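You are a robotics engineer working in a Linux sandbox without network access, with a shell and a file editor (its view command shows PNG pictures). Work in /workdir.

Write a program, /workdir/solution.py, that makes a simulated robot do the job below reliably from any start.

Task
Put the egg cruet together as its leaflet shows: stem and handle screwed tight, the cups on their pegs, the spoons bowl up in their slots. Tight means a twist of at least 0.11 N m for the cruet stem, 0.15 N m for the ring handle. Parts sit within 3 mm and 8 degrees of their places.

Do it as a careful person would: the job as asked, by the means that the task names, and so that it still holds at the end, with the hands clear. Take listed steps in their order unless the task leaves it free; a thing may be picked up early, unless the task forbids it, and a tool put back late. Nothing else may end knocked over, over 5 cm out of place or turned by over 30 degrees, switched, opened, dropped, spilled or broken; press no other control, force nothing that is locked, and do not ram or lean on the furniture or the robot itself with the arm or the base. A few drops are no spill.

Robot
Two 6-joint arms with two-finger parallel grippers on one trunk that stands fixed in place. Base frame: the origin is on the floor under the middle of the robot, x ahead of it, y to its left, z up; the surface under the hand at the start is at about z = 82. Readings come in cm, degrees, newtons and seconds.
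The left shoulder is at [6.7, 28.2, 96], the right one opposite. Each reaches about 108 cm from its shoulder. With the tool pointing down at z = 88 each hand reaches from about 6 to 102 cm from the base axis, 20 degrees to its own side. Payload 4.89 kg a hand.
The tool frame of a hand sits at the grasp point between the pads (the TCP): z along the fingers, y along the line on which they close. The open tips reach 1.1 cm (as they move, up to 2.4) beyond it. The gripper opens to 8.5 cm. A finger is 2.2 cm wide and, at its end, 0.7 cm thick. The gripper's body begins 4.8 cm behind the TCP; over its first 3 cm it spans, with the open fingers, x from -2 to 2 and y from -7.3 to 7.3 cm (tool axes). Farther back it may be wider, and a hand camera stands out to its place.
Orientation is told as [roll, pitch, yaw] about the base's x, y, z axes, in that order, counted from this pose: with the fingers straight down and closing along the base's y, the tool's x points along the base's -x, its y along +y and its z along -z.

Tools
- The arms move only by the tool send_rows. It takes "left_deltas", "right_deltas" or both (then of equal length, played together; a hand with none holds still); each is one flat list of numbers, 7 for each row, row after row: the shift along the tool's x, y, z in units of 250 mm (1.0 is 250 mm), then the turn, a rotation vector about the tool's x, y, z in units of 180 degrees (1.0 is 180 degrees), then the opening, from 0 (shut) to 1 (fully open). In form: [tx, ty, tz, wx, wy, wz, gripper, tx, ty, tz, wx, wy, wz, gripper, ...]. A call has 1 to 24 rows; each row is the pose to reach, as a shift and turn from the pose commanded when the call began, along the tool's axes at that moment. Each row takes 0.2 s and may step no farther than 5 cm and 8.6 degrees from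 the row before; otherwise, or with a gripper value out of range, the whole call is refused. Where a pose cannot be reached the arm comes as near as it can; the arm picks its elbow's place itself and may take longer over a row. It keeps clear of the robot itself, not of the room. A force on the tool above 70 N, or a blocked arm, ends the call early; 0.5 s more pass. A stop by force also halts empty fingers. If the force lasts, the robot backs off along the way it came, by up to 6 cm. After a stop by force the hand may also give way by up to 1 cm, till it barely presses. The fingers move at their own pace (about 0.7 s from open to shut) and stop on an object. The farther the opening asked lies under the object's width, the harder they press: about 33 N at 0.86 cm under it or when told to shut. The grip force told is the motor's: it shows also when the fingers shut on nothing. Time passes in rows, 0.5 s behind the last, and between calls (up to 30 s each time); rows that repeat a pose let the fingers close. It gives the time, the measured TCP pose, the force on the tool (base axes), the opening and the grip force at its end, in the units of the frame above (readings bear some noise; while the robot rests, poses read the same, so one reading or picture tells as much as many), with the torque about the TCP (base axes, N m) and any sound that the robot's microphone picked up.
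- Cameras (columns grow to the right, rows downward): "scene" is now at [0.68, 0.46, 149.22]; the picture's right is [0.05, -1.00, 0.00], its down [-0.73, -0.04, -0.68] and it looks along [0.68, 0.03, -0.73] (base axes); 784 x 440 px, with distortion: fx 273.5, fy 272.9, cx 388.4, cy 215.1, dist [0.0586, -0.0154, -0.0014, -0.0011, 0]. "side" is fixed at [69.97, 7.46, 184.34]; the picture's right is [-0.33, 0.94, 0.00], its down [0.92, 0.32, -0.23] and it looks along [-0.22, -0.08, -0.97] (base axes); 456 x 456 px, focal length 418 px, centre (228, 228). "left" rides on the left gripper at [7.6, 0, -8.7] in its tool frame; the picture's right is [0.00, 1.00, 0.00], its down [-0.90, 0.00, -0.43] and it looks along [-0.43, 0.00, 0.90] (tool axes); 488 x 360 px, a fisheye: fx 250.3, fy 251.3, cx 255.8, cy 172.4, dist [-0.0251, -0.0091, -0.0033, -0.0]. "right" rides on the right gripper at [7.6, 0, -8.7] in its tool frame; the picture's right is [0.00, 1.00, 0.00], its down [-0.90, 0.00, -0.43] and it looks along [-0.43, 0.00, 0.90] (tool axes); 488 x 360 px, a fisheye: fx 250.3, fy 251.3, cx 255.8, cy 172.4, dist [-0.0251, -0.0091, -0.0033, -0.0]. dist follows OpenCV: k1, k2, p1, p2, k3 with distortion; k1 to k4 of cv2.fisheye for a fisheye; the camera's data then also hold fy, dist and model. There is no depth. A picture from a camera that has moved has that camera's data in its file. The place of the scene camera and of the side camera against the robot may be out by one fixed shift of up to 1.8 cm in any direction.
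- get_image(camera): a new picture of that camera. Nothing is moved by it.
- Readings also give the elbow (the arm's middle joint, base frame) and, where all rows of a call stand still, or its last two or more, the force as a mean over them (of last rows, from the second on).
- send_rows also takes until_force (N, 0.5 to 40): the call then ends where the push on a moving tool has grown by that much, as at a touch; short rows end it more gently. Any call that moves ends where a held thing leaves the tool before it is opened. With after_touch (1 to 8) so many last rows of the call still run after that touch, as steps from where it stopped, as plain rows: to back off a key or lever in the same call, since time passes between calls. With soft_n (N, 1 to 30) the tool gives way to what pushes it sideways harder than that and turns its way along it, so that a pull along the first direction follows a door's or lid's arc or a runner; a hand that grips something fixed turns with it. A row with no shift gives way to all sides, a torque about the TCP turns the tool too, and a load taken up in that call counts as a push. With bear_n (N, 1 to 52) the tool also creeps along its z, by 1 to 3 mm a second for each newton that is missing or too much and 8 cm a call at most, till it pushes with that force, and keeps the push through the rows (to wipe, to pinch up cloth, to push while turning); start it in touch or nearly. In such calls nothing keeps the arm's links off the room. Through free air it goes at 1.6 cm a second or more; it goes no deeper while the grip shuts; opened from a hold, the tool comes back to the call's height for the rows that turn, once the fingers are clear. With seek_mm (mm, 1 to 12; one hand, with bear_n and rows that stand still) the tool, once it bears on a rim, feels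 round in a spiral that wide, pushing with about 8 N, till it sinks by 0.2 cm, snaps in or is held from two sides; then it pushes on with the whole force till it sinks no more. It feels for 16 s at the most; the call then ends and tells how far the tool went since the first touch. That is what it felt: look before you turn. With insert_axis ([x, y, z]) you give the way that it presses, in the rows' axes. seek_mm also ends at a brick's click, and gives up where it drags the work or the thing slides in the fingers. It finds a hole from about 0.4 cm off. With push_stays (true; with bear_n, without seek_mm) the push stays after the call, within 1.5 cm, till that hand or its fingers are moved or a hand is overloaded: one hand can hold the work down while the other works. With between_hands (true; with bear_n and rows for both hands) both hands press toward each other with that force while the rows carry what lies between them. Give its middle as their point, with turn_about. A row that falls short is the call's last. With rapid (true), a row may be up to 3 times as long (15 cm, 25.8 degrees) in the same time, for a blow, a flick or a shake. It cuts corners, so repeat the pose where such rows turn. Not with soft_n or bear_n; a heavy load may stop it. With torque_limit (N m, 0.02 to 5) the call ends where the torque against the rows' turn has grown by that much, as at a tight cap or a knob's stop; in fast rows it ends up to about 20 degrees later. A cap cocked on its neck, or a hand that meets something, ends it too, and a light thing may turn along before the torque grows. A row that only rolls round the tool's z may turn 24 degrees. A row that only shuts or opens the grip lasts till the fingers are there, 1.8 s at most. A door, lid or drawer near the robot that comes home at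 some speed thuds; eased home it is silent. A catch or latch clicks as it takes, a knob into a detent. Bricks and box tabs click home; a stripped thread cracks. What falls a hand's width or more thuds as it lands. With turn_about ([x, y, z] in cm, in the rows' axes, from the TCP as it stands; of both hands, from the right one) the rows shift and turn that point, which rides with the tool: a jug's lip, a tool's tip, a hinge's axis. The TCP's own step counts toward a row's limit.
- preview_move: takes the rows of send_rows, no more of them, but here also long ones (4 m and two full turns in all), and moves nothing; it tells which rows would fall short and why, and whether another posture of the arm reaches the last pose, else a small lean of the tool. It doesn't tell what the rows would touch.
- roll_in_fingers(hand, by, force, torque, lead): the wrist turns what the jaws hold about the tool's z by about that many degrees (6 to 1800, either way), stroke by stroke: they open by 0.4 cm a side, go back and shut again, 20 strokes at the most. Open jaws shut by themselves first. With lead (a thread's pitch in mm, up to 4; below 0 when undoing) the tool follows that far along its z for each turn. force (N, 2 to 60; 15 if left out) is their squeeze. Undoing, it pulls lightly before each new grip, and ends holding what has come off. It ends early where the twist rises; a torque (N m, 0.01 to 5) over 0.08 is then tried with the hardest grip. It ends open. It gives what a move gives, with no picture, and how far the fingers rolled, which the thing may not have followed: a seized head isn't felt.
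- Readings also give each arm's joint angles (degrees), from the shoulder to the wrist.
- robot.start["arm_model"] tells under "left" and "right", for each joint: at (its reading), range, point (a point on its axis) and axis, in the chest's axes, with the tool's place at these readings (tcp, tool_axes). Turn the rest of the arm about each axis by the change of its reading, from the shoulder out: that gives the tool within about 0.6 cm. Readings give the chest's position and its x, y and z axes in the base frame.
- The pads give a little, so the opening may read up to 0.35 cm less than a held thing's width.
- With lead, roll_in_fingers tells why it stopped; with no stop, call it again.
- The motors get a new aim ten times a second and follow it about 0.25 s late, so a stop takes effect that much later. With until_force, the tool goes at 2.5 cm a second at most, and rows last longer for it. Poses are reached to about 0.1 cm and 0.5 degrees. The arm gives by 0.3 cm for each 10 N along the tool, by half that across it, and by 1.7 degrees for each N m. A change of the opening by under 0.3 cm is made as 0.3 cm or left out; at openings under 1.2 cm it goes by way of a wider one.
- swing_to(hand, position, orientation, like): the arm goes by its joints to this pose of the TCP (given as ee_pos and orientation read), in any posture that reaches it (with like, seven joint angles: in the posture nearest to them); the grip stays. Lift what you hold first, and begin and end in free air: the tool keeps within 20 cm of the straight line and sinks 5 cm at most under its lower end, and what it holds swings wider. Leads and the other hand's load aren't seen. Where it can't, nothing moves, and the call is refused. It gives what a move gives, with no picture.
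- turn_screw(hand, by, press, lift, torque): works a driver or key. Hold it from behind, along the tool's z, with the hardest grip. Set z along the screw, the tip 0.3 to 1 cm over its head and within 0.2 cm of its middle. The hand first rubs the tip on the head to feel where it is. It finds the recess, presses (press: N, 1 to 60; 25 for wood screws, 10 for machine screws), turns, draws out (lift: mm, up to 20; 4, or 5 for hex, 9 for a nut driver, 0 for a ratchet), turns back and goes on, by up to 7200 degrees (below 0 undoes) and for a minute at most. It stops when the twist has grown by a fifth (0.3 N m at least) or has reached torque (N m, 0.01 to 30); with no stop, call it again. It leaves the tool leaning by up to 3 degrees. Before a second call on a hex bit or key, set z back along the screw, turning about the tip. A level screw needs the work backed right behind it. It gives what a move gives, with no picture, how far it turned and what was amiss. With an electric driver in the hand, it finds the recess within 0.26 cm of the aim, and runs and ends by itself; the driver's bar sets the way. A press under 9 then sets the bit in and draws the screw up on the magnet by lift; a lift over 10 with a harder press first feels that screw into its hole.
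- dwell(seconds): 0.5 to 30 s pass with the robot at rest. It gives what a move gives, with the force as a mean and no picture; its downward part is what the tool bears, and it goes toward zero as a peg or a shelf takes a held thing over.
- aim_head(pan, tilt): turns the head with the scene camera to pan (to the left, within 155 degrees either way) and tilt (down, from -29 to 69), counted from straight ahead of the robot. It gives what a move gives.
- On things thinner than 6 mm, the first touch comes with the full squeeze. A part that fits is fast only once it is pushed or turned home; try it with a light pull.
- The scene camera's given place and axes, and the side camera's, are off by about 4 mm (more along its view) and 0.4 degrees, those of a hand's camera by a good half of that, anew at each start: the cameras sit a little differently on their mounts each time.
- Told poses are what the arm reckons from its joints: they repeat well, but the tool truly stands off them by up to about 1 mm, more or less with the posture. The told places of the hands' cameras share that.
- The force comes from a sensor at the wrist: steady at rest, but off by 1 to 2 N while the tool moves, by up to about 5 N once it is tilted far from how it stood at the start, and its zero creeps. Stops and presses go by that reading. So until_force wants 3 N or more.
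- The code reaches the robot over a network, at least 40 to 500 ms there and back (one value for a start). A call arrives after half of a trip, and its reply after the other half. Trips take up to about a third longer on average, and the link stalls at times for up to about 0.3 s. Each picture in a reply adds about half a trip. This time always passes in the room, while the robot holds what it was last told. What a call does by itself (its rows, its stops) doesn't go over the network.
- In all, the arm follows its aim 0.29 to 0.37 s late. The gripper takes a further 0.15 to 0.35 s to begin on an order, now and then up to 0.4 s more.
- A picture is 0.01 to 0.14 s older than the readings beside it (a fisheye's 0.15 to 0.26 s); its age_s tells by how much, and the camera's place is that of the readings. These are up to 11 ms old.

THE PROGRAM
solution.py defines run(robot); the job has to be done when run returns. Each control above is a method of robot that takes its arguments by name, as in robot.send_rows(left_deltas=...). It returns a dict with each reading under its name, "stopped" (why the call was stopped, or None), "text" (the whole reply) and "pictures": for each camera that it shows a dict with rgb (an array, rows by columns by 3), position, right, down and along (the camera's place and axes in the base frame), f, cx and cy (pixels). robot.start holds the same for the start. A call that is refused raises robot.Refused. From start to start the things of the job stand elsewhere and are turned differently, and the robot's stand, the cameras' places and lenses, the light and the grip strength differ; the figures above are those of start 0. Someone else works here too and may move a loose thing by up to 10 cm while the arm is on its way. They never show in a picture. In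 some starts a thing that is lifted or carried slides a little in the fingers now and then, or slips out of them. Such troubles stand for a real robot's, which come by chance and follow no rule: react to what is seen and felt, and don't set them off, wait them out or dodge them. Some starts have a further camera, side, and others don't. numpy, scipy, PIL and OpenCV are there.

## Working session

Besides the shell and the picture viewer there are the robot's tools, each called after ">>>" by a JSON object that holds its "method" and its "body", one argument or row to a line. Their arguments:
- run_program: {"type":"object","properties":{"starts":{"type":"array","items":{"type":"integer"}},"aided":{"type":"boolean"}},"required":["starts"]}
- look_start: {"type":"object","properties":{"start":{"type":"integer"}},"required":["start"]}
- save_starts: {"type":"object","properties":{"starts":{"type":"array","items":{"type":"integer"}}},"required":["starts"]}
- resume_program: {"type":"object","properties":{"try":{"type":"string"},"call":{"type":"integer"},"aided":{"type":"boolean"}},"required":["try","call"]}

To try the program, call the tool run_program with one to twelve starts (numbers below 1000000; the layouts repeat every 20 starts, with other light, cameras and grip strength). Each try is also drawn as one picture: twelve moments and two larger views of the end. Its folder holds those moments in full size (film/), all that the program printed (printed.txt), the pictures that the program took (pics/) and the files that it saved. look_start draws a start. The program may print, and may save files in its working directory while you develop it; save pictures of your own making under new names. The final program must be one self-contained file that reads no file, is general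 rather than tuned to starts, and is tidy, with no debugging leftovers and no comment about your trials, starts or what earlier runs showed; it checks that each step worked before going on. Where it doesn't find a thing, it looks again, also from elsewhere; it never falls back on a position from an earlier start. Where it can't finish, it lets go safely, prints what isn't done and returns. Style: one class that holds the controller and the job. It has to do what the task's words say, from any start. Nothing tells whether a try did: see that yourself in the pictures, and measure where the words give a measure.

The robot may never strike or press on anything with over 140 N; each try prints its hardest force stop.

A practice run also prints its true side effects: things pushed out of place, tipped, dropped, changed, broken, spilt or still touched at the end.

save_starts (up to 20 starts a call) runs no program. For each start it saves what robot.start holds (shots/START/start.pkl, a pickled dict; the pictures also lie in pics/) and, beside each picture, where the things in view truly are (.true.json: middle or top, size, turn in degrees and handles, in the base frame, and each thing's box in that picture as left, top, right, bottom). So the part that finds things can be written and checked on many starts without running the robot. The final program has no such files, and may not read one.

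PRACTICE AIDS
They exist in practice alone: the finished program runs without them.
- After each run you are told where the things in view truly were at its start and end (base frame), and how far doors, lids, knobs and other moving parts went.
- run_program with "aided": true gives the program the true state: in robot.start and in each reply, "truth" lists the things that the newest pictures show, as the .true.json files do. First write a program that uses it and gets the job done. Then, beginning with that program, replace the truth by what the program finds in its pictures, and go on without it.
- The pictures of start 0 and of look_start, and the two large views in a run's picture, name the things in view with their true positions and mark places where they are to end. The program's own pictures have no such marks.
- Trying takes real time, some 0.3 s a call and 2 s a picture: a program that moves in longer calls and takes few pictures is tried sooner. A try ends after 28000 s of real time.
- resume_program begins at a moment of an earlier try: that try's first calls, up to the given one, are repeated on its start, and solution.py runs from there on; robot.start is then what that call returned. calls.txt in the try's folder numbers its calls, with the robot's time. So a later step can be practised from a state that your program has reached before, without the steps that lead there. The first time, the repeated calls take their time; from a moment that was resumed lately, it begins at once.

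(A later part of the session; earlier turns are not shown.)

```bash
cd /workdir/dev; cat p1_head.py p2_geom.py
```

```text
"""Puts the egg cruet together: stem, cups, spoon plate, collar, ring handle, spoons.

Lengths are in cm and angles in degrees. Parts are found by fitting their outlines to the pictures of the hand
cameras; a pose is a pair (point, rotation matrix).
"""
from types import SimpleNamespace as Record

import cv2
import numpy as np
from scipy.optimize import least_squares
from scipy.spatial import cKDTree
from scipy.spatial.transform import Rotation

HANDS = ("left", "right")
X, Y, Z = np.eye(3)
DOWN = np.diag([-1.0, 1.0, -1.0])
FULL_WIDTH = 8.5
TABLE = 82.0
SILVER, GILT = 0, 1
SIDE = {"left": 1, "right": -1}
SHOULDER = {hand: np.array([6.0, 42.0 * SIDE[hand], 96.0]) for hand in HANDS}
CAMERA, GAZE = np.array([7.6, 0.0, -8.7]), np.array([-0.43, 0.0, 0.903])

# Straight edges of the open gripper as its own camera sees them (tool frame, from - to); the other finger mirrors them.
GRIPPER_EDGES = (
    (-1.164, 4.275, 1.186, -1.167, 4.275, -1.838), (0.794, 4.237, 1.137, -0.530, 4.222, 1.136),
    (0.977, 4.882, 1.077, 0.963, 4.319, 1.069), (0.650, 5.727, -1.973, 0.692, 5.692, -0.344),
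    (1.550, 3.155, -4.605, 1.606, 2.284, -5.635), (1.680, 3.061, -6.653, 1.657, 4.053, -5.502),
    (-1.262, 6.259, -3.843, -1.341, 6.015, -6.160), (1.104, 7.199, -7.062, 1.148, 7.544, -4.091),
    (0.999, 1.419, -4.776, 0.989, 0.936, -4.769), (0.972, 0.715, -4.783, 0.988, 0.206, -4.930),
    (0.610, 6.646, -3.097, 0.713, 6.111, -2.993))


# ---------------------------------------------------------------- geometry

def unit(v):
    v = np.asarray(v, float)
    return v / (np.linalg.norm(v, axis=-1, keepdims=True) + 1e-12)


def turn(axis, degrees):
    return Rotation.from_rotvec(unit(axis) * np.radians(degrees)).as_matrix()


def pointing(yaw, lean=0.0):
    """The tool pointing down, its fingers leaning ahead by this much."""
    return turn(Z, yaw) @ turn(Y, -lean) @ DOWN


def heading(yaw):
    return np.array([np.cos(np.radians(yaw)), np.sin(np.radians(yaw)), 0.0])


def bearing(v):
    return np.degrees(np.arctan2(v[1], v[0]))


def wrap(angle, period=360.0):
    return (angle + period / 2) % period - period / 2


def angle_between(a, b):
    return np.degrees(np.arccos(np.clip(unit(a) @ unit(b), -1, 1)))


def aligning(a, b):
    """The smallest rotation that takes direction a to direction b."""
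    return turn(np.cross(a, b), angle_between(a, b))


def flat(v):
    return np.array([v[0], v[1], 0.0])


def at_height(v, z):
    return np.array([v[0], v[1], z])


def apart(a, b):
    return float(np.hypot(a[0] - b[0], a[1] - b[1]))


def compose(a, b):
    return a[0] + a[1] @ b[0], a[1] @ b[1]


def inverse(pose):
    return -pose[0] @ pose[1], pose[1].T


def place(pose, points):
    return pose[0] + points @ pose[1].T


def raised(pose, by):
    return pose[0] + by * Z, pose[1]


def backed(pose, by):
    return pose[0] - by * pose[1][:, 2], pose[1]


# ---------------------------------------------------------------- the arms' build

def tip_reach(width):
    """How far the finger tips stand beyond the TCP at this opening."""
    return np.sqrt(5.75 ** 2 - (width / 2 - 0.57) ** 2) - 3.3


def posture(hand, pose):
    """How the arm stands at this tool pose: its reach to spare, pan, roll, and the places of its wrist's joints."""
    point, axes = pose
    wrist = point - 24.2 * axes[:, 2] - SHOULDER[hand]
    pan = bearing(wrist) + SIDE[hand] * np.degrees(np.arcsin(13.4 / max(np.hypot(*wrist[:2]), 13.4)))
    across = heading(pan + 90)
    link = unit(np.cross(axes[:, 2], across))
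    joints = np.array([wrist, wrist - 10.0 * link, wrist - 10.0 * link - across * (wrist @ across)])
    return Record(spare=81.7 - np.linalg.norm(joints[2]), pan=pan, joints=joints + SHOULDER[hand],
                  roll=bearing([-link @ axes[:, 0], -link @ axes[:, 1]]))


def lean_and_yaw(hand, pose):
    """The tool's lean as a rotation vector, and its yaw counted so that it follows the wrist's roll."""
    lean = aligning(-Z, pose[1][:, 2])
    pan = posture(hand, pose).pan
    return Rotation.from_matrix(lean).as_rotvec(), pan + wrap(bearing(-lean.T @ pose[1][:, 0]) - pan)


def between(hand, start, end, step, swivel):
    """The poses of a straight move, in steps of at most this length and angle."""
    (lean0, yaw0), (lean1, yaw1) = lean_and_yaw(hand, start), lean_and_yaw(hand, end)
    turning = np.hypot(np.degrees(np.linalg.norm(lean1 - lean0)), yaw1 - yaw0)
    count = max(1, int(np.ceil(max(np.linalg.norm(end[0] - start[0]) / step, turning / swivel))))
    return [(start[0] + (end[0] - start[0]) * s,
             Rotation.from_rotvec(lean0 + (lean1 - lean0) * s).as_matrix() @ pointing(yaw0 + (yaw1 - yaw0) * s))
            for s in np.arange(1, count + 1) / count]


def gripper_gap(points, width):
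    """How near points in the tool's frame come to the gripper at this opening."""
    pad, tip = width / 2, tip_reach(max(width - 1.5, 1.0))
    boxes = np.array([(-1.1, 1.1, pad, pad + 0.9, tip - 1.2, tip), (-1.1, 1.1, pad, pad + 1.15, tip - 2.4, tip - 1.2),
                      (-1.1, 1.1, pad, pad + 1.5, tip - 4.1, tip - 2.4), (-1.85, 1.85, 0.7, pad + 1.4, -8.3, tip - 4.1),
                      (-1.35, 1.35, pad, pad + 3.4, -8.5, tip - 4.0), (-1.8, 1.8, 0, 2.6, -8.5, -4.8),
                      (-3.75, 3.75, 0, 2.0, -20, -7.8), (-2.0, 2.0, 0, 3.75, -20, -7.8), (-3.1, 3.1, 0, 3.1, -20, -7.8),
                      (0, 10.0, 0, 1.3, -11.3, -8.1)])
    points = np.c_[points[:, 0], np.abs(points[:, 1]), points[:, 2]][:, None]
    return np.linalg.norm(np.clip(points, boxes[:, ::2], boxes[:, 1::2]) - points, axis=2).min(initial=9.0)


# ---------------------------------------------------------------- pictures

def project(view, points):
    """Pixels of points, for a fisheye or a plain lens."""
    x, y, z = np.moveaxis((points - view.position) @ view.axes, -1, 0)
    k = view.dist
    if view.fisheye:
        r = np.hypot(x, y) + 1e-9
        t = np.arctan2(r, z)
        t2 = t * t
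        s = t * (1 + t2 * (k[0] + t2 * (k[1] + t2 * (k[2] + t2 * k[3])))) / r
        u, v = x * s, y * s
    else:
        z = np.maximum(z, 1e-3)
        x, y = np.clip(x / z, -2, 2), np.clip(y / z, -2, 2)
        r2 = x * x + y * y
        s = 1 + r2 * (k[0] + r2 * (k[1] + r2 * k[4]))
        u = x * s + 2 * k[2] * x * y + k[3] * (r2 + 2 * x * x)
        v = y * s + k[2] * (r2 + 2 * y * y) + 2 * k[3] * x * y
    return np.stack([u, v], -1) * view.focal + view.centre


def project_edges(view, points, tangents):
    """Pixels of edge points, and the edges' unit normals in the picture."""
    pixels = project(view, points)
    along = unit(project(view, points + 0.01 * tangents) - pixels)
    return pixels, np.stack([-along[..., 1], along[..., 0]], -1)


def sample(image, pixels):
    """The image at a two-dimensional array of pixels; zero outside it."""
    return cv2.remap(image, pixels.astype(np.float32), None, cv2.INTER_LINEAR)


def edge_field(rgb, blur=0.7, floor=1.5):
    """Edge strength against the local contrast, as a vector at twice the gradient's angle."""
    image = cv2.GaussianBlur(rgb.astype(np.float32), (0, 0), blur)
    gx = cv2.Scharr(image, cv2.CV_32F, 1, 0, scale=1 / 32)
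    gy = cv2.Scharr(image, cv2.CV_32F, 0, 1, scale=1 / 32)
    xx, xy, yy = (gx * gx).mean(2), (gx * gy).mean(2), (gy * gy).mean(2)
    energy = xx + yy + 1e-9
    gain = 1 / (np.sqrt(energy) * (np.sqrt(cv2.GaussianBlur(energy, (0, 0), 3.0)) + floor))
    return np.dstack([(xx - yy) * gain, 2 * xy * gain])


def response(field, normals):
    """How strongly samples of an edge field show edges with these normals."""
    nx, ny = normals[..., 0], normals[..., 1]
    return field[..., 0] * (nx * nx - ny * ny) + field[..., 1] * 2 * nx * ny


def metal_tints(rgb):
    """How much each pixel stands out from the wood as a silver glint, and as gilt."""
    image = cv2.GaussianBlur(rgb.astype(np.float32), (0, 0), 0.8) + 10
    warmth, light = np.log(image[..., 0] / image[..., 2]), image[..., 1]
    wood = (warmth > 0.3) & (light > 50)
    wood_warmth, wood_light = (np.median(np.r_[a[wood], usual]) for a, usual in ((warmth, 0.5), (light, 150)))
    silver = np.clip((0.75 - warmth / wood_warmth) / 0.4, 0, 1) * np.clip((light / wood_light - 0.5) / 0.4, 0, 1)
    glints = cv2.morphologyEx(silver.astype(np.float32), cv2.MORPH_TOPHAT, np.ones((25, 25)))
    return np.dstack([glints, np.clip((warmth - wood_warmth - 0.3) / 0.3, 0, 1)]).astype(np.float32)


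def make_view(picture):
    axes = np.array([picture["right"], picture["down"], picture["along"]], float).T
    return Record(rgb=picture["rgb"], position=np.array(picture["position"], float),
                  axes=Rotation.from_matrix(axes).as_matrix(), fisheye=picture.get("model") == "fisheye",
                  focal=np.array([picture["f"], picture.get("fy", picture["f"])]),
                  centre=np.array([picture["cx"], picture["cy"]]), dist=np.array(picture.get("dist", np.zeros(5))),
                  valid=np.ones(picture["rgb"].shape[:2], np.float32), field=edge_field(picture["rgb"]),
                  tints=metal_tints(picture["rgb"]))


def moved(view, position, axes):
    return Record(**{**vars(view), "position": position, "axes": axes})


def masked(view, valid):
    """The view with only this part of its picture left."""
    return Record(**{**vars(view), "valid": view.valid * valid, "field": view.field * valid[..., None],
                     "tints": view.tints * valid[..., None]})


def calibrate_mount(view):
    """Where a hand camera truly sits, from the open gripper's outline in its picture.

    The view is given in the tool's frame. Returns the view at its true place and the share of the outline that fits.
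    """
    points, tangents, sides = [], [], []
    for edge in np.reshape(GRIPPER_EDGES, (-1, 2, 3)):
        for side in (1, -1):
            a, b = edge * [1, side, 1]
            count = int(np.clip(np.linalg.norm(b - a) * 6, 4, 12))
            points += list(np.linspace(a, b, count))
            tangents += [b - a] * count
            sides += [side] * count
    points, tangents, sides = np.array(points), np.array(tangents), np.array(sides)[:, None]
    grey = cv2.GaussianBlur(view.rgb.astype(np.float32).mean(2), (0, 0), 0.8)
    rows = np.arange(len(points))[:, None]

    def mounted(x):
        return moved(view, view.position + x[:3], view.axes @ Rotation.from_rotvec(x[3:6], degrees=True).as_matrix())

    def outline(x):
        pixels, normals = project_edges(mounted(x), points, tangents)
        return pixels + normals * sides * (x[6] - 1.0), normals * sides

    def misfit(x, seen):
        pixels, normals = outline(x)
        return ((seen - pixels) * normals).sum(1)

    x = np.zeros(7)
    for span, spread in ((24, 6.0), (12, 3.0), (6, 1.5), (3, 0.5), (2, 0.3)):
        pixels, normals = outline(x)
        steps = np.arange(-span - 2, span + 2.01, 0.25)
        inner, before, after = (sample(grey, pixels[:, None] + normals[:, None] * (steps + d)[:, None])
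                                for d in (-2.5, -0.75, 0.75))
        rise = after - before
        near = np.clip((rise / (inner + 15)).argmax(1)[:, None] + np.arange(-2, 7), 0, len(steps) - 1)
        peak = near[rows, rise[rows, near].argmax(1)[:, None]]
        near = np.clip(peak + np.arange(-5, 6), 0, len(steps) - 1)
        weight = np.maximum(rise[rows, near] - 0.6 * rise[rows, peak], 0) + 1e-9
        seen = pixels + normals * ((weight * steps[near]).sum(1) / weight.sum(1))[:, None]
        good = rise[rows, peak][:, 0] > 12
        x = least_squares(lambda x: np.r_[misfit(x, seen)[good], x * spread], x, f_scale=spread,
                          loss="soft_l1" if spread > 1 else "cauchy").x
    return mounted(x), float(np.mean(good & (np.abs(misfit(x, seen)) < 0.6)))


def gripper_boxes(width):
    """The gripper at this opening as convex bodies, each given by its corners in the tool's frame."""
    pad, tip = width / 2, tip_reach(width)
    knuckle = tip - 4.7
    shapes = [(1.1, [(pad, tip), (pad + 0.7, tip), (pad + 1.5, tip - 3.8), (pad, tip - 3.8)]),
              (1.85, [(pad + 0.1, knuckle + 0.6), (pad + 1.4, knuckle + 0.6), (2.0, -8.3), (0.7, -7.3)]),
              (1.35, [(pad + 1.0, knuckle + 0.7), (pad + 3.3, knuckle + 0.5), (pad + 3.4, knuckle - 1.0),
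                      (pad / 3 + 5.6, -8.5), (3.0, -8.5)])]
    bodies = [np.array([(x, side * y, z) for x in (-half, half) for y, z in corners])
              for half, corners in shapes for side in (1, -1)]
    return bodies + [np.array([(x, y, z) for x in (-1.8, 1.8) for y in (-2.6, 2.6) for z in (-4.8, -8.5)])]


def open_area(view, width):
    """The part of a hand camera's picture (the view in the tool's frame) that shows the room."""
    hidden = np.zeros(view.rgb.shape[:2], np.uint8)
    for corners in gripper_boxes(width):
        edges = np.linspace(corners[:, None], corners[None], 5).reshape(-1, 3)
        cv2.fillConvexPoly(hidden, cv2.convexHull(np.round(project(view, edges)).astype(np.int32)), 1)
    v, u = np.indices(hidden.shape)
    hidden[np.hypot(u - view.centre[0], v - view.centre[1]) > 0.97 * view.focal[0]] = 1
    return 1.0 - cv2.dilate(hidden, np.ones((5, 5))).astype(np.float32)
```

```bash
cd /workdir/dev; cat p3_shape.py
```

```text
# ---------------------------------------------------------------- shapes and their outlines

def circle(radius, count):
    a = np.linspace(0, 2 * np.pi, count, endpoint=False)
    return radius * np.c_[np.cos(a), np.sin(a), 0 * a], np.c_[-np.sin(a), np.cos(a), 0 * a]


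def joined(corners):
    corners = np.array(corners, float)
    return list(zip(corners[:-1], corners[1:]))


def strokes(lines, step):
    """Points and tangents along straight lines, each given by its two ends."""
    points, tangents = [], []
    for a, b in np.array(lines, float):
        count = max(1, int(round(np.linalg.norm(b - a) / step)))
        points += [a + (b - a) * (i + 0.5) / count for i in range(count)]
        tangents += [unit(b - a)] * count
    return np.array(points), np.array(tangents)


def lathe(profile, rims=(), at=(0, 0, 0), axes=np.eye(3), step=0.15, grain=0.025):
    """A turned body. Its profile (radius, height) runs from below, round the outside, to the top.

    Rims are the numbers of the profile's corners that show as edges from any side.
    """
    profile = np.array(profile, float)
    low = profile[:, 1].min()
    solid = np.zeros((int(np.ptp(profile[:, 1]) / grain) + 2, int(profile[:, 0].max() / grain) + 2), np.uint8)
    cv2.fillPoly(solid, [np.round((profile - [0, low]) / grain).astype(np.int32)], 1)
    solid = cv2.erode(np.pad(solid, 1), np.ones((3, 3)))[1:-1, 1:-1]
    slopes = unit(np.diff(profile, axis=0))
    hoops = []
    for i, (radius, height) in enumerate(profile[1:-1], 1):
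        before, after = slopes[i - 1], slopes[i]
        if i in rims or before[0] * after[1] > before[1] * after[0]:
            out, tangents = circle(1.0, int(np.clip(2 * np.pi * radius / step, 12, 120)))
            faces = [(out * dz - Z * dr) * (i not in rims) for dr, dz in (before, after)]
            hoops.append(np.stack([out * radius + Z * height, tangents, *faces]))
    points, tangents = strokes(joined(np.insert(profile, 1, 0, axis=1)), step)
    rising = np.abs(tangents[:, 2]) > 0.1
    skin = np.vstack([circle(radius, int(16 * radius) + 1)[0] + Z * height
                      for radius, height in [*profile, *strokes(joined(profile), 0.5)[0]]])
    return Record(at=np.array(at, float), axes=axes, solid=solid, low=low, grain=grain, hoops=np.hstack(hoops),
                  flank=(points[rising], tangents[rising]), skin=at + skin @ axes.T)


def shape(bodies=(), lines=(), step=0.15, metal=SILVER, patch=None):
    """A part's look, from turned bodies and sharp straight edges.

    Its skin is a cloud of points on it; its patch are the points that have the colour of its metal.
    """
    lines = strokes(lines, step) if len(lines) else None
    skin = np.vstack([body.skin for body in bodies] or [lines[0]])
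    skin = skin[np.unique(np.round(skin / 0.3), axis=0, return_index=True)[1]]
    return Record(bodies=bodies, lines=lines, skin=skin, metal=metal, patch=skin if patch is None else patch)


def outline(look, eye):
    """Points and tangents of the edges that an eye at this place in the part's frame sees."""
    found = [look.lines] if look.lines else []
    for body in look.bodies:
        sight = (eye - body.at) @ body.axes
        points, tangents, before, after = body.hoops
        edge = ((sight - points) * before).sum(1) * ((sight - points) * after).sum(1) <= 0
        edges = [(points[edge], tangents[edge])]
        points, slopes = body.flank
        cos = (points[:, 0] + slopes[:, 0] / slopes[:, 2] * (sight[2] - points[:, 2])) / (np.hypot(*sight[:2]) + 1e-9)
        points, slopes, cos = (a[np.abs(cos) < 0.8] for a in (points, slopes, cos))
        for side in (1, -1):
            a = np.radians(bearing(sight)) + side * np.arccos(cos)
            out = np.c_[np.cos(a), np.sin(a), 0 * a]
            edges.append((out * points[:, :1] + Z * points[:, 2:], out * slopes[:, :1] + Z * slopes[:, 2:]))
        found += [(body.at + points @ body.axes.T, tangents @ body.axes.T) for points, tangents in edges]
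    points, tangents = (np.vstack(a) for a in zip(*found))
    rays = unit(eye - points)
    probes = points[:, None] + rays[:, None] * np.geomspace(0.08, 9.0, 40)[:, None]
    seen = np.abs((rays * tangents).sum(1)) < 0.93
    for body in look.bodies:
        q = (probes - body.at) @ body.axes
        cell = np.stack([np.maximum(np.hypot(q[..., 0], q[..., 1]), 2 * body.grain), q[..., 2] - body.low], -1)
        seen &= ~sample(body.solid, cell / body.grain).any(1)
    return points[seen], tangents[seen]


def shift(direction, reach):
    """A freedom for fit: a shift of up to this far."""
    return np.r_[unit(direction) * reach, 0, 0, 0]


def swing(axis, degrees, about=(0, 0, 0)):
    """A freedom for fit: a turn of up to this much, about a point given from the pose's own."""
    w = unit(axis) * np.radians(degrees)
    return np.r_[-np.cross(w, about), w]


def match(views, part, pose):
    """How well each view shows the part's outline at this pose, and the share of the outline that it could show.

    The outline is judged by its weaker directions, so that a straight edge of something else counts for little.
    """
    scores, shares = [], []
    for view in views:
        points, tangents = outline(part, (view.position - pose[0]) @ pose[1])
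        pixels, normals = project_edges(view, place(pose, points), tangents @ pose[1].T)
        seen = sample(view.valid, pixels[None])[0]
        strength = np.clip(response(sample(view.field, pixels[None])[0], normals), -0.2, 1.2)
        direction = (np.arctan2(normals[:, 1], normals[:, 0]) % np.pi * 4 / np.pi).astype(int) % 4
        means = np.bincount(direction, strength, 4) / (np.bincount(direction, seen, 4) + 2)
        scores.append(np.sort(means)[:3].mean())
        shares.append(seen.mean())
    return np.array(scores), np.array(shares)


def sheen(views, part, pose):
    """How much of the part's place has the colour of its metal."""
    pixels = [project(view, place(pose, part.patch))[None] for view in views]
    return (sum(sample(view.tints, at)[..., part.metal].sum() for view, at in zip(views, pixels))
            / (sum(sample(view.valid, at).sum() for view, at in zip(views, pixels)) + 0.2 * len(part.patch)))


def verdict(views, part, pose):
    scores, shares = match(views, part, pose)
    return float(scores @ shares / max(shares.sum(), 0.4 * len(views)))


def fit(views, part, pose, freedoms, scales=(1.0, 0.3, 0.1)):
    """The pose within these freedoms at which the part's outline best meets the views' edges, and its score."""
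    point, axes = pose
    freedoms = np.array(freedoms)
    dice = np.random.default_rng(0)
    for scale in scales:
        pixels, normals, slopes = [], [], []
        for view in views:
            points, tangents = outline(part, (view.position - point) @ axes)
            arms = points @ axes.T
            pixel, normal = project_edges(view, point + arms, tangents @ axes.T)
            steps = freedoms[:, None, :3] + np.cross(freedoms[:, None, 3:], arms)
            pixels.append(pixel)
            normals.append(normal)
            slopes.append(((project(view, point + arms + 0.01 * steps) - pixel) * normal).sum(-1) * 100 * scale)
        slopes = np.hstack(slopes)
        span = np.clip(np.abs(slopes).sum(0).max(), 2.0, 45.0)
        offsets = np.linspace(-span, span, 2 * int(min(4 * span, 50)) + 1)
        table = np.vstack([response(sample(view.field, pixel[:, None] + normal[:, None] * offsets[:, None]), normal[:, None])
                           for view, pixel, normal in zip(views, pixels, normals)])
        table = np.maximum(table, -0.2).astype(np.float32)
        rows = np.arange(len(table), dtype=np.float32)
        best, spread = np.zeros(len(freedoms)), np.full(len(freedoms), 0.6)
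        for count in (150 * len(freedoms), 120, 80, 60, 60):
            trials = np.clip(best + spread * dice.standard_normal((count, len(freedoms))), -1, 1)
            trials[0] = best
            columns = (trials @ slopes + span) / (offsets[1] - offsets[0])
            worth = sample(table, np.stack([columns, np.broadcast_to(rows, columns.shape)], -1)).sum(1)
            elite = trials[np.argsort(-worth)[:8]]
            best, spread = elite[0], np.maximum(np.sqrt(((elite - elite[0]) ** 2).mean(0)), 0.3 * spread)
        step = best * scale @ freedoms
        point, axes = point + step[:3], Rotation.from_rotvec(step[3:]).as_matrix() @ axes
    return (point, axes), verdict(views, part, (point, axes))


def plan_maps(views, middle, half, grain=0.15):
    """Returns a function that gives, for a height, the views' edges laid on that level plane and averaged."""
    xs, ys = (middle[i] + np.arange(-half[i], half[i], grain) for i in (0, 1))
    cache = {}

    def level(z):
        if z not in cache:
            grid = np.stack(np.broadcast_arrays(xs[None], ys[:, None], z), -1)
            total, weights = 0.0, 0.3
            for view in views:
                pixels = project(view, grid)
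                weight = cv2.erode(sample(view.valid, pixels), np.ones((3, 3))) * unit(view.position - grid)[..., 2] ** 2
                layers = np.dstack([edge_field(sample(view.rgb, pixels), 0.8, 2.0), sample(view.tints, pixels)])
                total = total + layers * weight[..., None]
                weights = weights + weight
            cache[z] = cv2.split(cv2.GaussianBlur((total / weights[..., None]).astype(np.float32), (0, 0), 0.7))
        return cache[z]

    return Record(level=level, xs=xs, ys=ys, grain=grain, barred=np.zeros((len(ys), len(xs)), bool))


def search(maps, part, rests, count, gap, colour=0.0):
    """The likeliest poses of a part, among these ways to rest (height, rotation), at least a gap apart.

    Its metal's colour counts this much beside its edges.
    """
    def gathered(layer, points, weights):
        cells = np.round(points[:, :2] / maps.grain).astype(int)
        size = np.abs(cells).max()
        kernel = np.zeros((2 * size + 1,) * 2, np.float32)
        np.add.at(kernel, (cells[:, 1] + size, cells[:, 0] + size), weights)
        return cv2.filter2D(layer, -1, kernel, borderType=cv2.BORDER_CONSTANT)

    best = np.full((len(maps.ys), len(maps.xs)), -9.0, np.float32)
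    which, centres = np.zeros(best.shape, int), []
    for index, (z, axes) in enumerate(rests):
        centres.append(flat(axes @ part.skin.mean(0)))
        points, tangents = (a @ axes.T for a in outline(part, (40 * Z + 0.01 * X) @ axes))
        points = points - centres[-1]
        points, tangents = points[np.abs(tangents[:, 2]) < 0.5], unit(tangents[np.abs(tangents[:, 2]) < 0.5, :2])
        levels = np.round((points[:, 2] + z) / 0.6) * 0.6
        lengthwise = np.abs(tangents @ unit(axes[:2, 0])) > 0.7
        totals = np.zeros((2, *best.shape), np.float32)
        for total, group in zip(totals, (lengthwise, ~lengthwise)):
            for height in np.unique(levels[group]):
                here = group & (levels == height)
                tx, ty = tangents[here].T
                for channel, weights in enumerate((ty * ty - tx * tx, -2 * tx * ty)):
                    total += gathered(maps.level(round(height, 1))[channel], points[here], weights / (group.sum() + 3))
        total = 0.8 * totals.min(0) + 0.2 * totals.max(0)
        patch = part.patch @ axes.T - centres[-1]
        levels = np.round((patch[:, 2] + z) / 0.6) * 0.6
        for height in np.unique(levels) if colour else ():
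            total += gathered(maps.level(round(height, 1))[2 + part.metal], patch[levels == height], colour / len(patch))
        which[total > best] = index
        best = np.maximum(best, total)
    best[maps.barred] = -9.0
    poses = []
    for _ in range(count):
        j, i = np.unravel_index(best.argmax(), best.shape)
        z, axes = rests[which[j, i]]
        poses.append(([maps.xs[i], maps.ys[j], z] - centres[which[j, i]], axes))
        cv2.circle(best, (int(i), int(j)), int(gap / maps.grain), -9.0, -1)
    return poses
```

```bash
cd /workdir/dev; cat p4_parts.py
```

```text
# ---------------------------------------------------------------- the parts

BOARD_HEIGHT, BASE_HEIGHT, PEG_CIRCLE, SLOT_CIRCLE = 0.95, 1.4, 6.8, 3.8

BASE_DISC = shape([lathe([(0, -0.05), (9.0, 0), (0, 0)], [1])])
BASE_PINS = shape([lathe([(0, 0), (2.0, 0), (1.0, 1.2), (0.3, 1.2), (0.3, 2.3), (0, 2.3)], [1, 2, 4])]
                  + [lathe([(0, 0), (0.4, 0), (0.4, 1.0), (0, 1.0)], [1, 2], PEG_CIRCLE * heading(yaw))
                     for yaw in range(0, 360, 60)])
BASE = shape(BASE_DISC.bodies + BASE_PINS.bodies)


def pinch(height, bite, width, opening, spins=range(0, 360, 15)):
    """A way to grip a part: at this height on its axis, the finger tips this far beyond, the hand at these spins."""
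    return Record(height=height, bite=bite, width=width, opening=opening, spins=spins)


def kind(name, look, pinches, seat, entry, count=1, period=0, tilts=(0, 90), guard=0.12, pegged=False, twist=0.0):
    """A kind of part; its frame has the origin at its foot and z along its axis.

    Its seat lies this high over the base's top, and it slides onto it by entry. It looks the same after a turn by period
    (0: round), comes to rest at these tilts, and the finger tips stay guard above its foot. Pegged parts wait sunk into
    a holder; a twist (N m) is what it is screwed to.
    """
    return Record(name=name, look=look, pinches=pinches, seat=seat, entry=entry, count=count, period=period, tilts=tilts,
                  guard=guard, pegged=pegged, twist=twist, middle=Z * look.skin[:, 2].max() / 2)


STEM = kind("stem", shape([lathe(
    [(0, 0), (1.0, 0), (1.0, 0.7), (0.7, 1.3), (0.7, 3.0), (1.05, 3.5), (1.05, 6.2), (0.75, 6.7), (1.05, 7.25), (1.05, 7.5),
     (0.275, 7.5), (0.275, 11.5), (0, 11.5)], [9, 11])]),
    [pinch(5.4, 0.7, 2.08, 3.7)], seat=1.5, entry=0.8, pegged=True, twist=0.3)
CUP = kind("cup", shape([lathe(
    [(0, 0), (1.55, 0), (1.55, 0.1), (0.7, 0.5), (0.7, 1.4), (1.1, 1.55), (1.6, 2.1), (1.95, 2.9), (2.06, 3.7), (2.06, 5.2),
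     (1.94, 5.2), (1.94, 3.7), (1.8, 2.9), (1.4, 2.2), (0, 1.8)], [9, 10], step=0.2)]),
    [pinch(4.0, 1.8, 4.1, 5.6)], seat=0.0, entry=1.0, count=6, tilts=(0, 83, 50, 180), guard=1.15)
PLATE = kind("plate", shape(
    [lathe([(0, 0), (4.78, 0), (4.78, 0.35), (1.2, 0.35), (1.2, 1.6), (0.33, 1.6), (0.33, 0)], [2, 3, 4, 5], step=0.25)],
    [line for yaw in range(0, 360, 60) for line in joined(
        [turn(Z, yaw) @ [SLOT_CIRCLE + 0.2 * a, 0.45 * b, 0.35] for a, b in ((1, 1), (-1, 1), (-1, -1), (1, -1), (1, 1))])],
    step=0.12), [pinch(1.2, 0.7, 2.37, 3.9)], seat=8.7, entry=4.0, period=60, tilts=(0, 15), guard=0.5)
COLLAR = kind("collar", shape([lathe(
    [(0.4, 0), (0.83, 0), (1.03, 0.18), (1.03, 1.22), (0.83, 1.4), (0.4, 1.4), (0.4, 0)], [5], step=0.1)], metal=GILT),
    [pinch(0.8, 0.6, 2.04, 3.5)], seat=10.3, entry=2.4, guard=0.2)
HANDLE = kind("handle", shape([
    lathe([(0, 0), (0.9, 0), (0.9, 1.25), (0.6, 1.9), (0, 1.9)], [1], step=0.08),
    lathe([(1.61 + 0.35 * np.cos(a), 0.35 * np.sin(a)) for a in np.radians(range(0, 391, 30))], at=(0, 0, 3.78), axes=turn(X, 90), step=0.2)]),
    [pinch(4.8, 1.7, 0.74, 2.6, (0, 180)), pinch(3.8, 1.1, 3.88, 5.5, (90, 270))],
    seat=12.1, entry=0.6, period=180, tilts=(0, 97), pegged=True, twist=0.21)
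SPOON_EDGES = np.array([line for side in (1, -1) for line in joined(
    [(side * x, 0, z) for x, z in [(0.14, 0), (0.33, 0.55), (0.33, 6.6), (0.68, 6.6), (0.68, 7.05)]])
    + joined([(side * np.sin(a), 0, 8.45 + 1.54 * np.cos(a)) for a in np.linspace(0, 2.5, 12)])])
SPOON_BOWL = np.array([(x, 0, z) for x in (-0.45, 0, 0.45) for z in (7.9, 8.45, 9.0)])
SPOON = kind("spoon", shape(lines=SPOON_EDGES, metal=GILT, patch=SPOON_BOWL), [pinch(8.45, 1.15, 1.97, 2.8, (90, 270))],
             seat=2.45, entry=6.6, count=6, period=180, pegged=True)
STEPS = (STEM, CUP, PLATE, COLLAR, HANDLE, SPOON)
PLAINEST_FIRST = (PLATE, STEM, SPOON, CUP, HANDLE, COLLAR)


def middle(kind, pose):
    return place(pose, kind.middle)


def standing(pose):
    return pose[1][2, 2] > 0.97


def resting(kind, spot, yaw, tilt):
    """The pose of a part that rests with its middle over a spot of a level surface."""
    axes = turn(Z, yaw) @ turn(X, tilt)
    return spot - flat(axes @ kind.middle) - Z * (kind.look.skin @ axes[2]).min(), axes


def refine(views, kind, pose, reach, scales=(1.0, 0.3, 0.1)):
    """Fits a part to views, within about this far of a pose. Returns the pose and its score."""
    freedoms = [shift(X, reach), shift(Y, reach), shift(Z, min(reach, 0.15))]
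    about, angle = pose[1] @ kind.middle, min(20.0, np.degrees(reach / kind.middle[2]))
    if abs(pose[1][2, 2]) > 0.99:
        return fit(views, kind.look, pose, freedoms + [swing(Z, 15 * reach)] * bool(kind.period), scales)
    freedoms += [swing(Z, angle, about)]
    pose = fit(views, kind.look, pose, freedoms, scales[:2])[0]
    freedoms += [swing(np.cross(Z, pose[1][:, 2]), angle, about)] + [swing(pose[1][:, 2], 40 * reach)] * bool(kind.period)
    return fit(views, kind.look, pose, freedoms, scales[1:])


def settle(views, kind, pose):
    """The best fit of a lying part near a pose, from starts that are turned, shifted and rolled."""
    point, (yaw, tilt) = middle(kind, pose), (bearing(pose[1][:, 2]) + 90, angle_between(pose[1][:, 2], Z))
    starts = [(yaw + off, tilt, 0, ahead) for off in (-25, 0, 25, 180) for ahead in (-1.2, 0, 1.2)]
    starts += [(yaw, 90, roll, 0) for roll in (-40, -28, -16, 16, 28, 40) if kind.period]
    poses = [pose]
    for yaw, tilt, roll, ahead in starts:
        axes = turn(Z, yaw) @ turn(X, tilt) @ turn(Z, roll)
        poses.append(refine(views, kind, (point + ahead * flat(axes[:, 2]) - axes @ kind.middle, axes), 0.7, (1.0, 0.3))[0])
    return refine(views, kind, max(poses, key=lambda pose: likeness(views, kind, pose)), 0.4)[0]


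def without(views, clouds):
    """The views with these things, given as points on them, left out."""
    left = []
    for view in views:
        valid = np.ones_like(view.valid)
        for cloud in clouds:
            ahead = cloud[(cloud - view.position) @ view.axes[:, 2] > 1.0]
            if len(ahead):
                cv2.fillConvexPoly(valid, cv2.convexHull(np.round(project(view, ahead)).astype(np.int32)), 0)
        left.append(masked(view, cv2.erode(valid, np.ones((3, 3)))))
    return left


def colour_weight(kind, tilt):
    """How much a part's colour counts beside its edges: gilt is rare here, and lying parts show weak edges."""
    return 0.5 if kind.look.metal == GILT or tilt > 20 else 0.0


def likeness(views, kind, pose):
    colour = colour_weight(kind, angle_between(pose[1][:, 2], Z))
    return verdict(views, kind.look, pose) + colour * min(sheen(views, kind.look, pose), 0.4)


def candidates(views, maps, kind, tilt, heights, count):
    """Likely poses of a part that rests at this tilt and one of these heights."""
    if tilt % 180:
        yaws = np.linspace(0, 360, int(max(24, 9 * kind.middle[2])), endpoint=False)
    else:
        yaws = np.linspace(0, kind.period, 12 if kind.period else 1, endpoint=False)
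    found = []
    for height in heights:
        rests = [resting(kind, Z * (TABLE + height), yaw, tilt) for yaw in yaws]
        for pose in search(maps, kind.look, [(point[2], axes) for point, axes in rests], count,
                           1.0 if tilt else 2.0, colour_weight(kind, tilt)):
            found.append(refine(views, kind, pose, 0.5, (1.0, 0.3))[0])
    found.sort(key=lambda pose: -likeness(views, kind, pose))
    settled = []
    for pose in found if tilt % 180 else ():
        if len(settled) < 3 and all(apart(middle(kind, pose), middle(kind, other)) > 1.0 for other in settled):
            settled.append(settle(views, kind, pose))
    return settled + found


def rack_round(spoons):
    """Points on the rack in which spoons stand at these poses: its rail and its two posts."""
    along = spoons[0][1][:, 0] * (1 if len(spoons) < 2 else 0) + spoons[-1][0] - spoons[0][0]
    frame = spoons[0][0], turn(Z, bearing(along))
    ends = np.array([place(inverse(frame), point)[0] for point, _ in spoons])
    xs = np.linspace(ends.min() - 3.2, ends.max() + 3.2, 60)
    return place(frame, np.array([(x, y, z) for x in xs for y in np.linspace(-1.9, 1.9, 9)
                                  for z in (np.arange(-0.4, 6.7, 0.5) if x in xs[[0, -1]] else (6.1, 6.6))]))


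# ---------------------------------------------------------------- holding parts

def hold_of(kind, pose, grasp):
    """The tool's pose in the frame of a part that rests at this pose.

    Where the finger tips would strike what it rests on, the part is taken nearer to the pads' lowest corner.
    """
    up, pinch = pose[1][2], grasp.pinch
    spin = grasp.spin if standing(pose) else grasp.spin + wrap(bearing(up) - grasp.spin, 180)
    axes = pointing(spin, grasp.lean)
    sideways, _, deep = np.abs(up @ axes) + 1e-6
    spare = pinch.height * up[2] - (kind.look.skin @ up).min() - kind.guard
    margin = min(1.1, max(spare / 2, spare - pinch.bite * deep) / sideways)
    bite = min(pinch.bite, (spare - margin * sideways) / deep)
    contact = np.array([np.sign(up @ axes[:, 0]) * (margin - 1.1), 0, tip_reach(pinch.width) - bite])
    return Z * pinch.height - axes @ contact, axes


def grasps(kind, pose, steepest):
    """The ways to take a part with the fingers closing level and the tool leaning by at most this much."""
    found = []
    for pinch in kind.pinches:
        for spin in pinch.spins:
            if standing(pose) or abs(wrap(bearing(pose[1][2]) - spin, 180)) < (40 if kind.period else 7.6):
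                for lean in range(-180, 180, 10):
                    grasp = Record(pinch=pinch, spin=spin, lean=lean)
                    grasp.hold = hold_of(kind, pose, grasp)
                    grasp.slant = angle_between(pose[1] @ grasp.hold[1][:, 2], -Z)
                    found += [grasp] * bool(grasp.slant <= steepest)
    return sorted(found, key=lambda grasp: grasp.slant)


def stand_off(kind, hold):
    """How far the tool has to go back from this hold till the finger tips are well clear of the part."""
    return 3.9 - place(inverse(hold), kind.look.skin)[:, 2].min()


def lowest_tip(pose, width):
    return place(pose, np.array([(x, 0, tip_reach(width)) for x in (-1.1, 1.1)]))[:, 2].min()
```

```bash
cd /workdir/dev; cat p5_arm.py
```

```text
class Setback(Exception):
    """A step did not go as planned; the job can go on after a new look."""


class Cruet:
    def __init__(self, robot):
        self.robot = robot
        self.state = dict(robot.start)
        self.opening = dict.fromkeys(HANDS, FULL_WIDTH)
        self.told, self.mount, self.base = {}, {}, {}
        self.busy = None
        self.bench = None
        self.fixtures = {}
        self.parts = []
        self.held = None
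        self.lost = []

    # ------------------------------------------------------------ moving

    def call(self, control, **arguments):
        reply = getattr(self.robot, control)(**arguments)
        self.state.update(reply)
        return reply

    def reading(self, hand, name):
        return np.array(self.state[f"{hand}_{name}"], float)

    def pose(self, hand):
        turned = Rotation.from_euler("xyz", self.reading(hand, "orientation"), degrees=True)
        return self.reading(hand, "ee_pos"), turned.as_matrix() @ DOWN

    def play(self, hand, poses, **options):
        """Sends poses as rows. Tells whether one of the given stops ended them."""
        point, axes = self.pose(hand)
        rows = [[*((p - point) @ axes / 25), *(Rotation.from_matrix(axes.T @ a).as_rotvec() / np.pi),
                 self.opening[hand] / FULL_WIDTH] for p, a in poses]
        stopped = self.call("send_rows", **{hand + "_deltas": np.ravel(rows).tolist()}, **options)["stopped"]
        if stopped and (not options or "left the tool" in stopped):
            raise Setback(stopped)
        return bool(stopped)

    def move(self, hand, *goals, step=4.5, swivel=7.5, **options):
        """Goes straight from goal to goal. Tells whether one of the given stops ended the move."""
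        poses = [self.pose(hand)]
        for goal in goals:
            poses += between(hand, poses[-1], goal, step, swivel) + [goal]
        return any(self.play(hand, poses[first:first + 24], **options) for first in range(1, len(poses), 24))

    def grip(self, hand, width):
        self.opening[hand] = width
        self.play(hand, [self.pose(hand)])
        return float(self.reading(hand, "gripper_width"))

    def room(self, without=None):
        """All that stands in the way, as points."""
        clouds = [place(part.pose, part.kind.look.skin) for part in self.parts if part is not without]
        return cKDTree(np.vstack([self.fence(), *self.fixtures.values(), *clouds]))

    def fence(self):
        """The bounds of the work place: the bench is taken behind the parts and beyond the board."""
        if self.bench is None:
            return np.zeros((1, 3))
        known = np.vstack([np.zeros((1, 3))] + [place(compose(inverse(self.bench), part.pose), part.kind.look.skin)
                                                for part in self.parts])
        wall = []
        for y in np.arange(-60.0, 60.0):
            x = max(9.5, known[np.abs(known[:, 1] - y) < 7, 0].max(initial=0) + 0.6)
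            wall += [(x + (0.5 * z if z > 9 else 0), y, z) for z in range(30)]
        return place(self.bench, np.array(wall + [(x, y, 5) for x in range(-16, 10) for y in range(45, 60)]))

    def clearance(self, room, hand, pose, width, load=None):
        """How near the hand, its wrist and its load (points in the tool's frame) come to anything."""
        arm = posture(hand, pose)
        if arm.spare < 0.7 or abs(arm.roll) > 168:
            return -1.0
        near = room.data[room.query_ball_point(backed(pose, 8)[0], 14)]
        gaps = [gripper_gap(place(inverse(pose), near), width), room.query(arm.joints)[0].min() - 7.0,
                arm.joints[:, 2].min() - 8.0 - TABLE, place(pose, CAMERA)[2] - 4.0 - TABLE]
        if load is not None:
            load = place(pose, load)
            gaps += [room.query(load, distance_upper_bound=3.0)[0].min(), load[:, 2].min() - TABLE - 0.9]
        return min(gaps)

    def route(self, hand, goal, room, width, load=None):
        """The corners of a short and clear way to a goal: straight, over things or round their front."""
        start = self.pose(hand)
        ways = [[goal]]
        for rise in (0, 2.5, 5, 8, 12, 17, 23):
            height = max(start[0][2], goal[0][2]) + rise
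            ends = [(at_height(point, height), axes) for point, axes in (start, goal)]
            ways.append([*ends, goal])
            if self.bench is not None:
                ahead = self.bench[1][:, 0]
                front = [(point - ahead * max((point - self.bench[0]) @ ahead + 19, 0), axes) for point, axes in ends]
                ways.append([ends[0], *front, ends[1], goal])
        least = min(1.0, *(self.clearance(room, hand, pose, width, load) - 0.1 for pose in (start, goal)))
        best, best_cost = None, np.inf
        for way in ways:
            legs = [(a, b) for a, b in zip([start, *way], way)
                    if np.linalg.norm(a[0] - b[0]) > 0.2 or not np.allclose(a[1], b[1], atol=0.01)] or [(start, goal)]
            cost = sum(np.linalg.norm(a[0] - b[0]) + 3 for a, b in legs)
            for pose in (pose for a, b in legs for pose in between(hand, a, b, 1.5, 8.0)):
                if cost >= best_cost:
                    break
                gap = self.clearance(room, hand, pose, width, load)
                cost += 8 * max(0.0, 2.0 - gap) if gap >= least else np.inf
            if cost < best_cost:
                best, best_cost = [b for a, b in legs], cost
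        return best

    def travel(self, hand, goal, opening=None, held=None, hold=None):
        """Goes to a goal by a clear way, with the fingers going to this opening or with a part in this hold."""
        if self.busy != hand:
            other = HANDS[1 - HANDS.index(hand)]
            self.busy = other
            self.park(other)
            self.busy = hand
        width = max(float(self.reading(hand, "gripper_width")), opening or 0.0)
        load = place(inverse(hold), held.kind.look.skin[::3]) if held else None
        way = self.route(hand, goal, self.room(held), width, load)
        if way is None:
            raise Setback(f"no clear way for the {hand} hand")
        self.opening[hand] = opening or self.opening[hand]
        self.move(hand, *way)
        if np.linalg.norm(self.pose(hand)[0] - goal[0]) > 1.0:
            raise Setback(f"the {hand} hand fell short")

    def park(self, hand):
        self.travel(hand, (SHOULDER[hand] + [36, 18 * SIDE[hand], 16], pointing(0)))

    # ------------------------------------------------------------ looking

    def look(self, hand):
        """A picture of a hand's camera, at the camera's true place, with the gripper left out."""
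        view = make_view(self.call("get_image", camera=hand)["pictures"][hand])
        point, axes = self.pose(hand)
        told = self.told.setdefault(hand, compose(inverse((point, axes)), (view.position, view.axes)))
        tool = point, view.axes @ told[1].T
        if hand not in self.mount or self.mount[hand].share < 0.7:
            self.calibrate(hand, moved(view, *told))
        mount = self.mount[hand]
        view = moved(view, *compose(tool, (mount.position, mount.axes)))
        return masked(view, open_area(mount, float(self.reading(hand, "gripper_width"))))

    def calibrate(self, hand, view):
        if self.reading(hand, "gripper_width") > FULL_WIDTH - 0.1:
            mount, mount.share = calibrate_mount(view)
            if hand not in self.mount or mount.share > self.mount[hand].share:
                self.mount[hand] = mount

    def observe(self, hand, spot, distance, yaws, opening=FULL_WIDTH):
        """Pictures of a spot from about this far, from those of these sides that the hand can get to."""
        room, views = self.room(), []
        for yaw in yaws:
            for lean, extra in ((0, 0), (0, 4), (12, 0), (12, 4), (0, 8), (25, 4), (12, 9), (25, 10), (35, 8)):
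                axes = pointing(yaw, lean)
                pose = spot - axes @ (CAMERA + (distance + extra) * GAZE), axes
                if posture(hand, pose).spare > 1.5 and self.clearance(room, hand, pose, opening) > 2.0:
                    self.travel(hand, pose, opening)
                    views.append(self.look(hand))
                    break
        return views

    def find_base(self):
        """Finds the base with the head's camera, then measures it with each hand."""
        pan, tilt = self.state["head pan, tilt"]
        for aside in (0, 20, -20, 45, -45):
            if aside:
                self.call("aim_head", pan=pan + aside, tilt=tilt)
            scene = make_view(self.call("get_image", camera="scene")["pictures"]["scene"])
            maps = plan_maps([scene], (68, 0), (42, 65), 0.3)
            found = [fit([scene], BASE_DISC, pose, [shift(X, 0.6), shift(Y, 0.6)], (1.0, 0.3))
                     for pose in search(maps, BASE_DISC, [(TABLE + BASE_HEIGHT, np.eye(3))], 3, 6)]
            (point, _), score = max(found, key=lambda candidate: candidate[1])
            if score > 0.3 and all(self.measure_base(hand, point) for hand in ("right", "left")):
                return
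        raise Setback("the base is not to be seen")

    def measure_base(self, hand, near):
        self.observe(hand, at_height(near - 22 * X, TABLE), 30, [0])
        views = self.observe(hand, near, 26, [-60, 0, 60])
        if len(views) < 2:
            return False
        pose = search(plan_maps(views, near, (15, 15)), BASE_DISC, [(near[2], np.eye(3))], 1, 6)[0]
        pose = fit(views, BASE_DISC, pose, [shift(X, 0.5), shift(Y, 0.5), shift(Z, 0.5)])[0]
        pose = max((fit(views, BASE, (pose[0], turn(Z, yaw)), [swing(Z, 5)], (1,)) for yaw in range(0, 60, 10)),
                   key=lambda found: found[1])[0]
        pose, score = fit(views, BASE, pose, [shift(X, 0.2), shift(Y, 0.2), shift(Z, 0.3), swing(Z, 2)])
        if score < 0.35:
            return False
        self.base[hand] = at_height(pose[0], TABLE + BASE_HEIGHT), pose[1]
        self.fixtures["base"] = place(self.base[hand], BASE.skin)
        self.bench = at_height(pose[0], TABLE), turn(Z, wrap(bearing(pose[1][:, 0]) - 30, 60))
        return True
```

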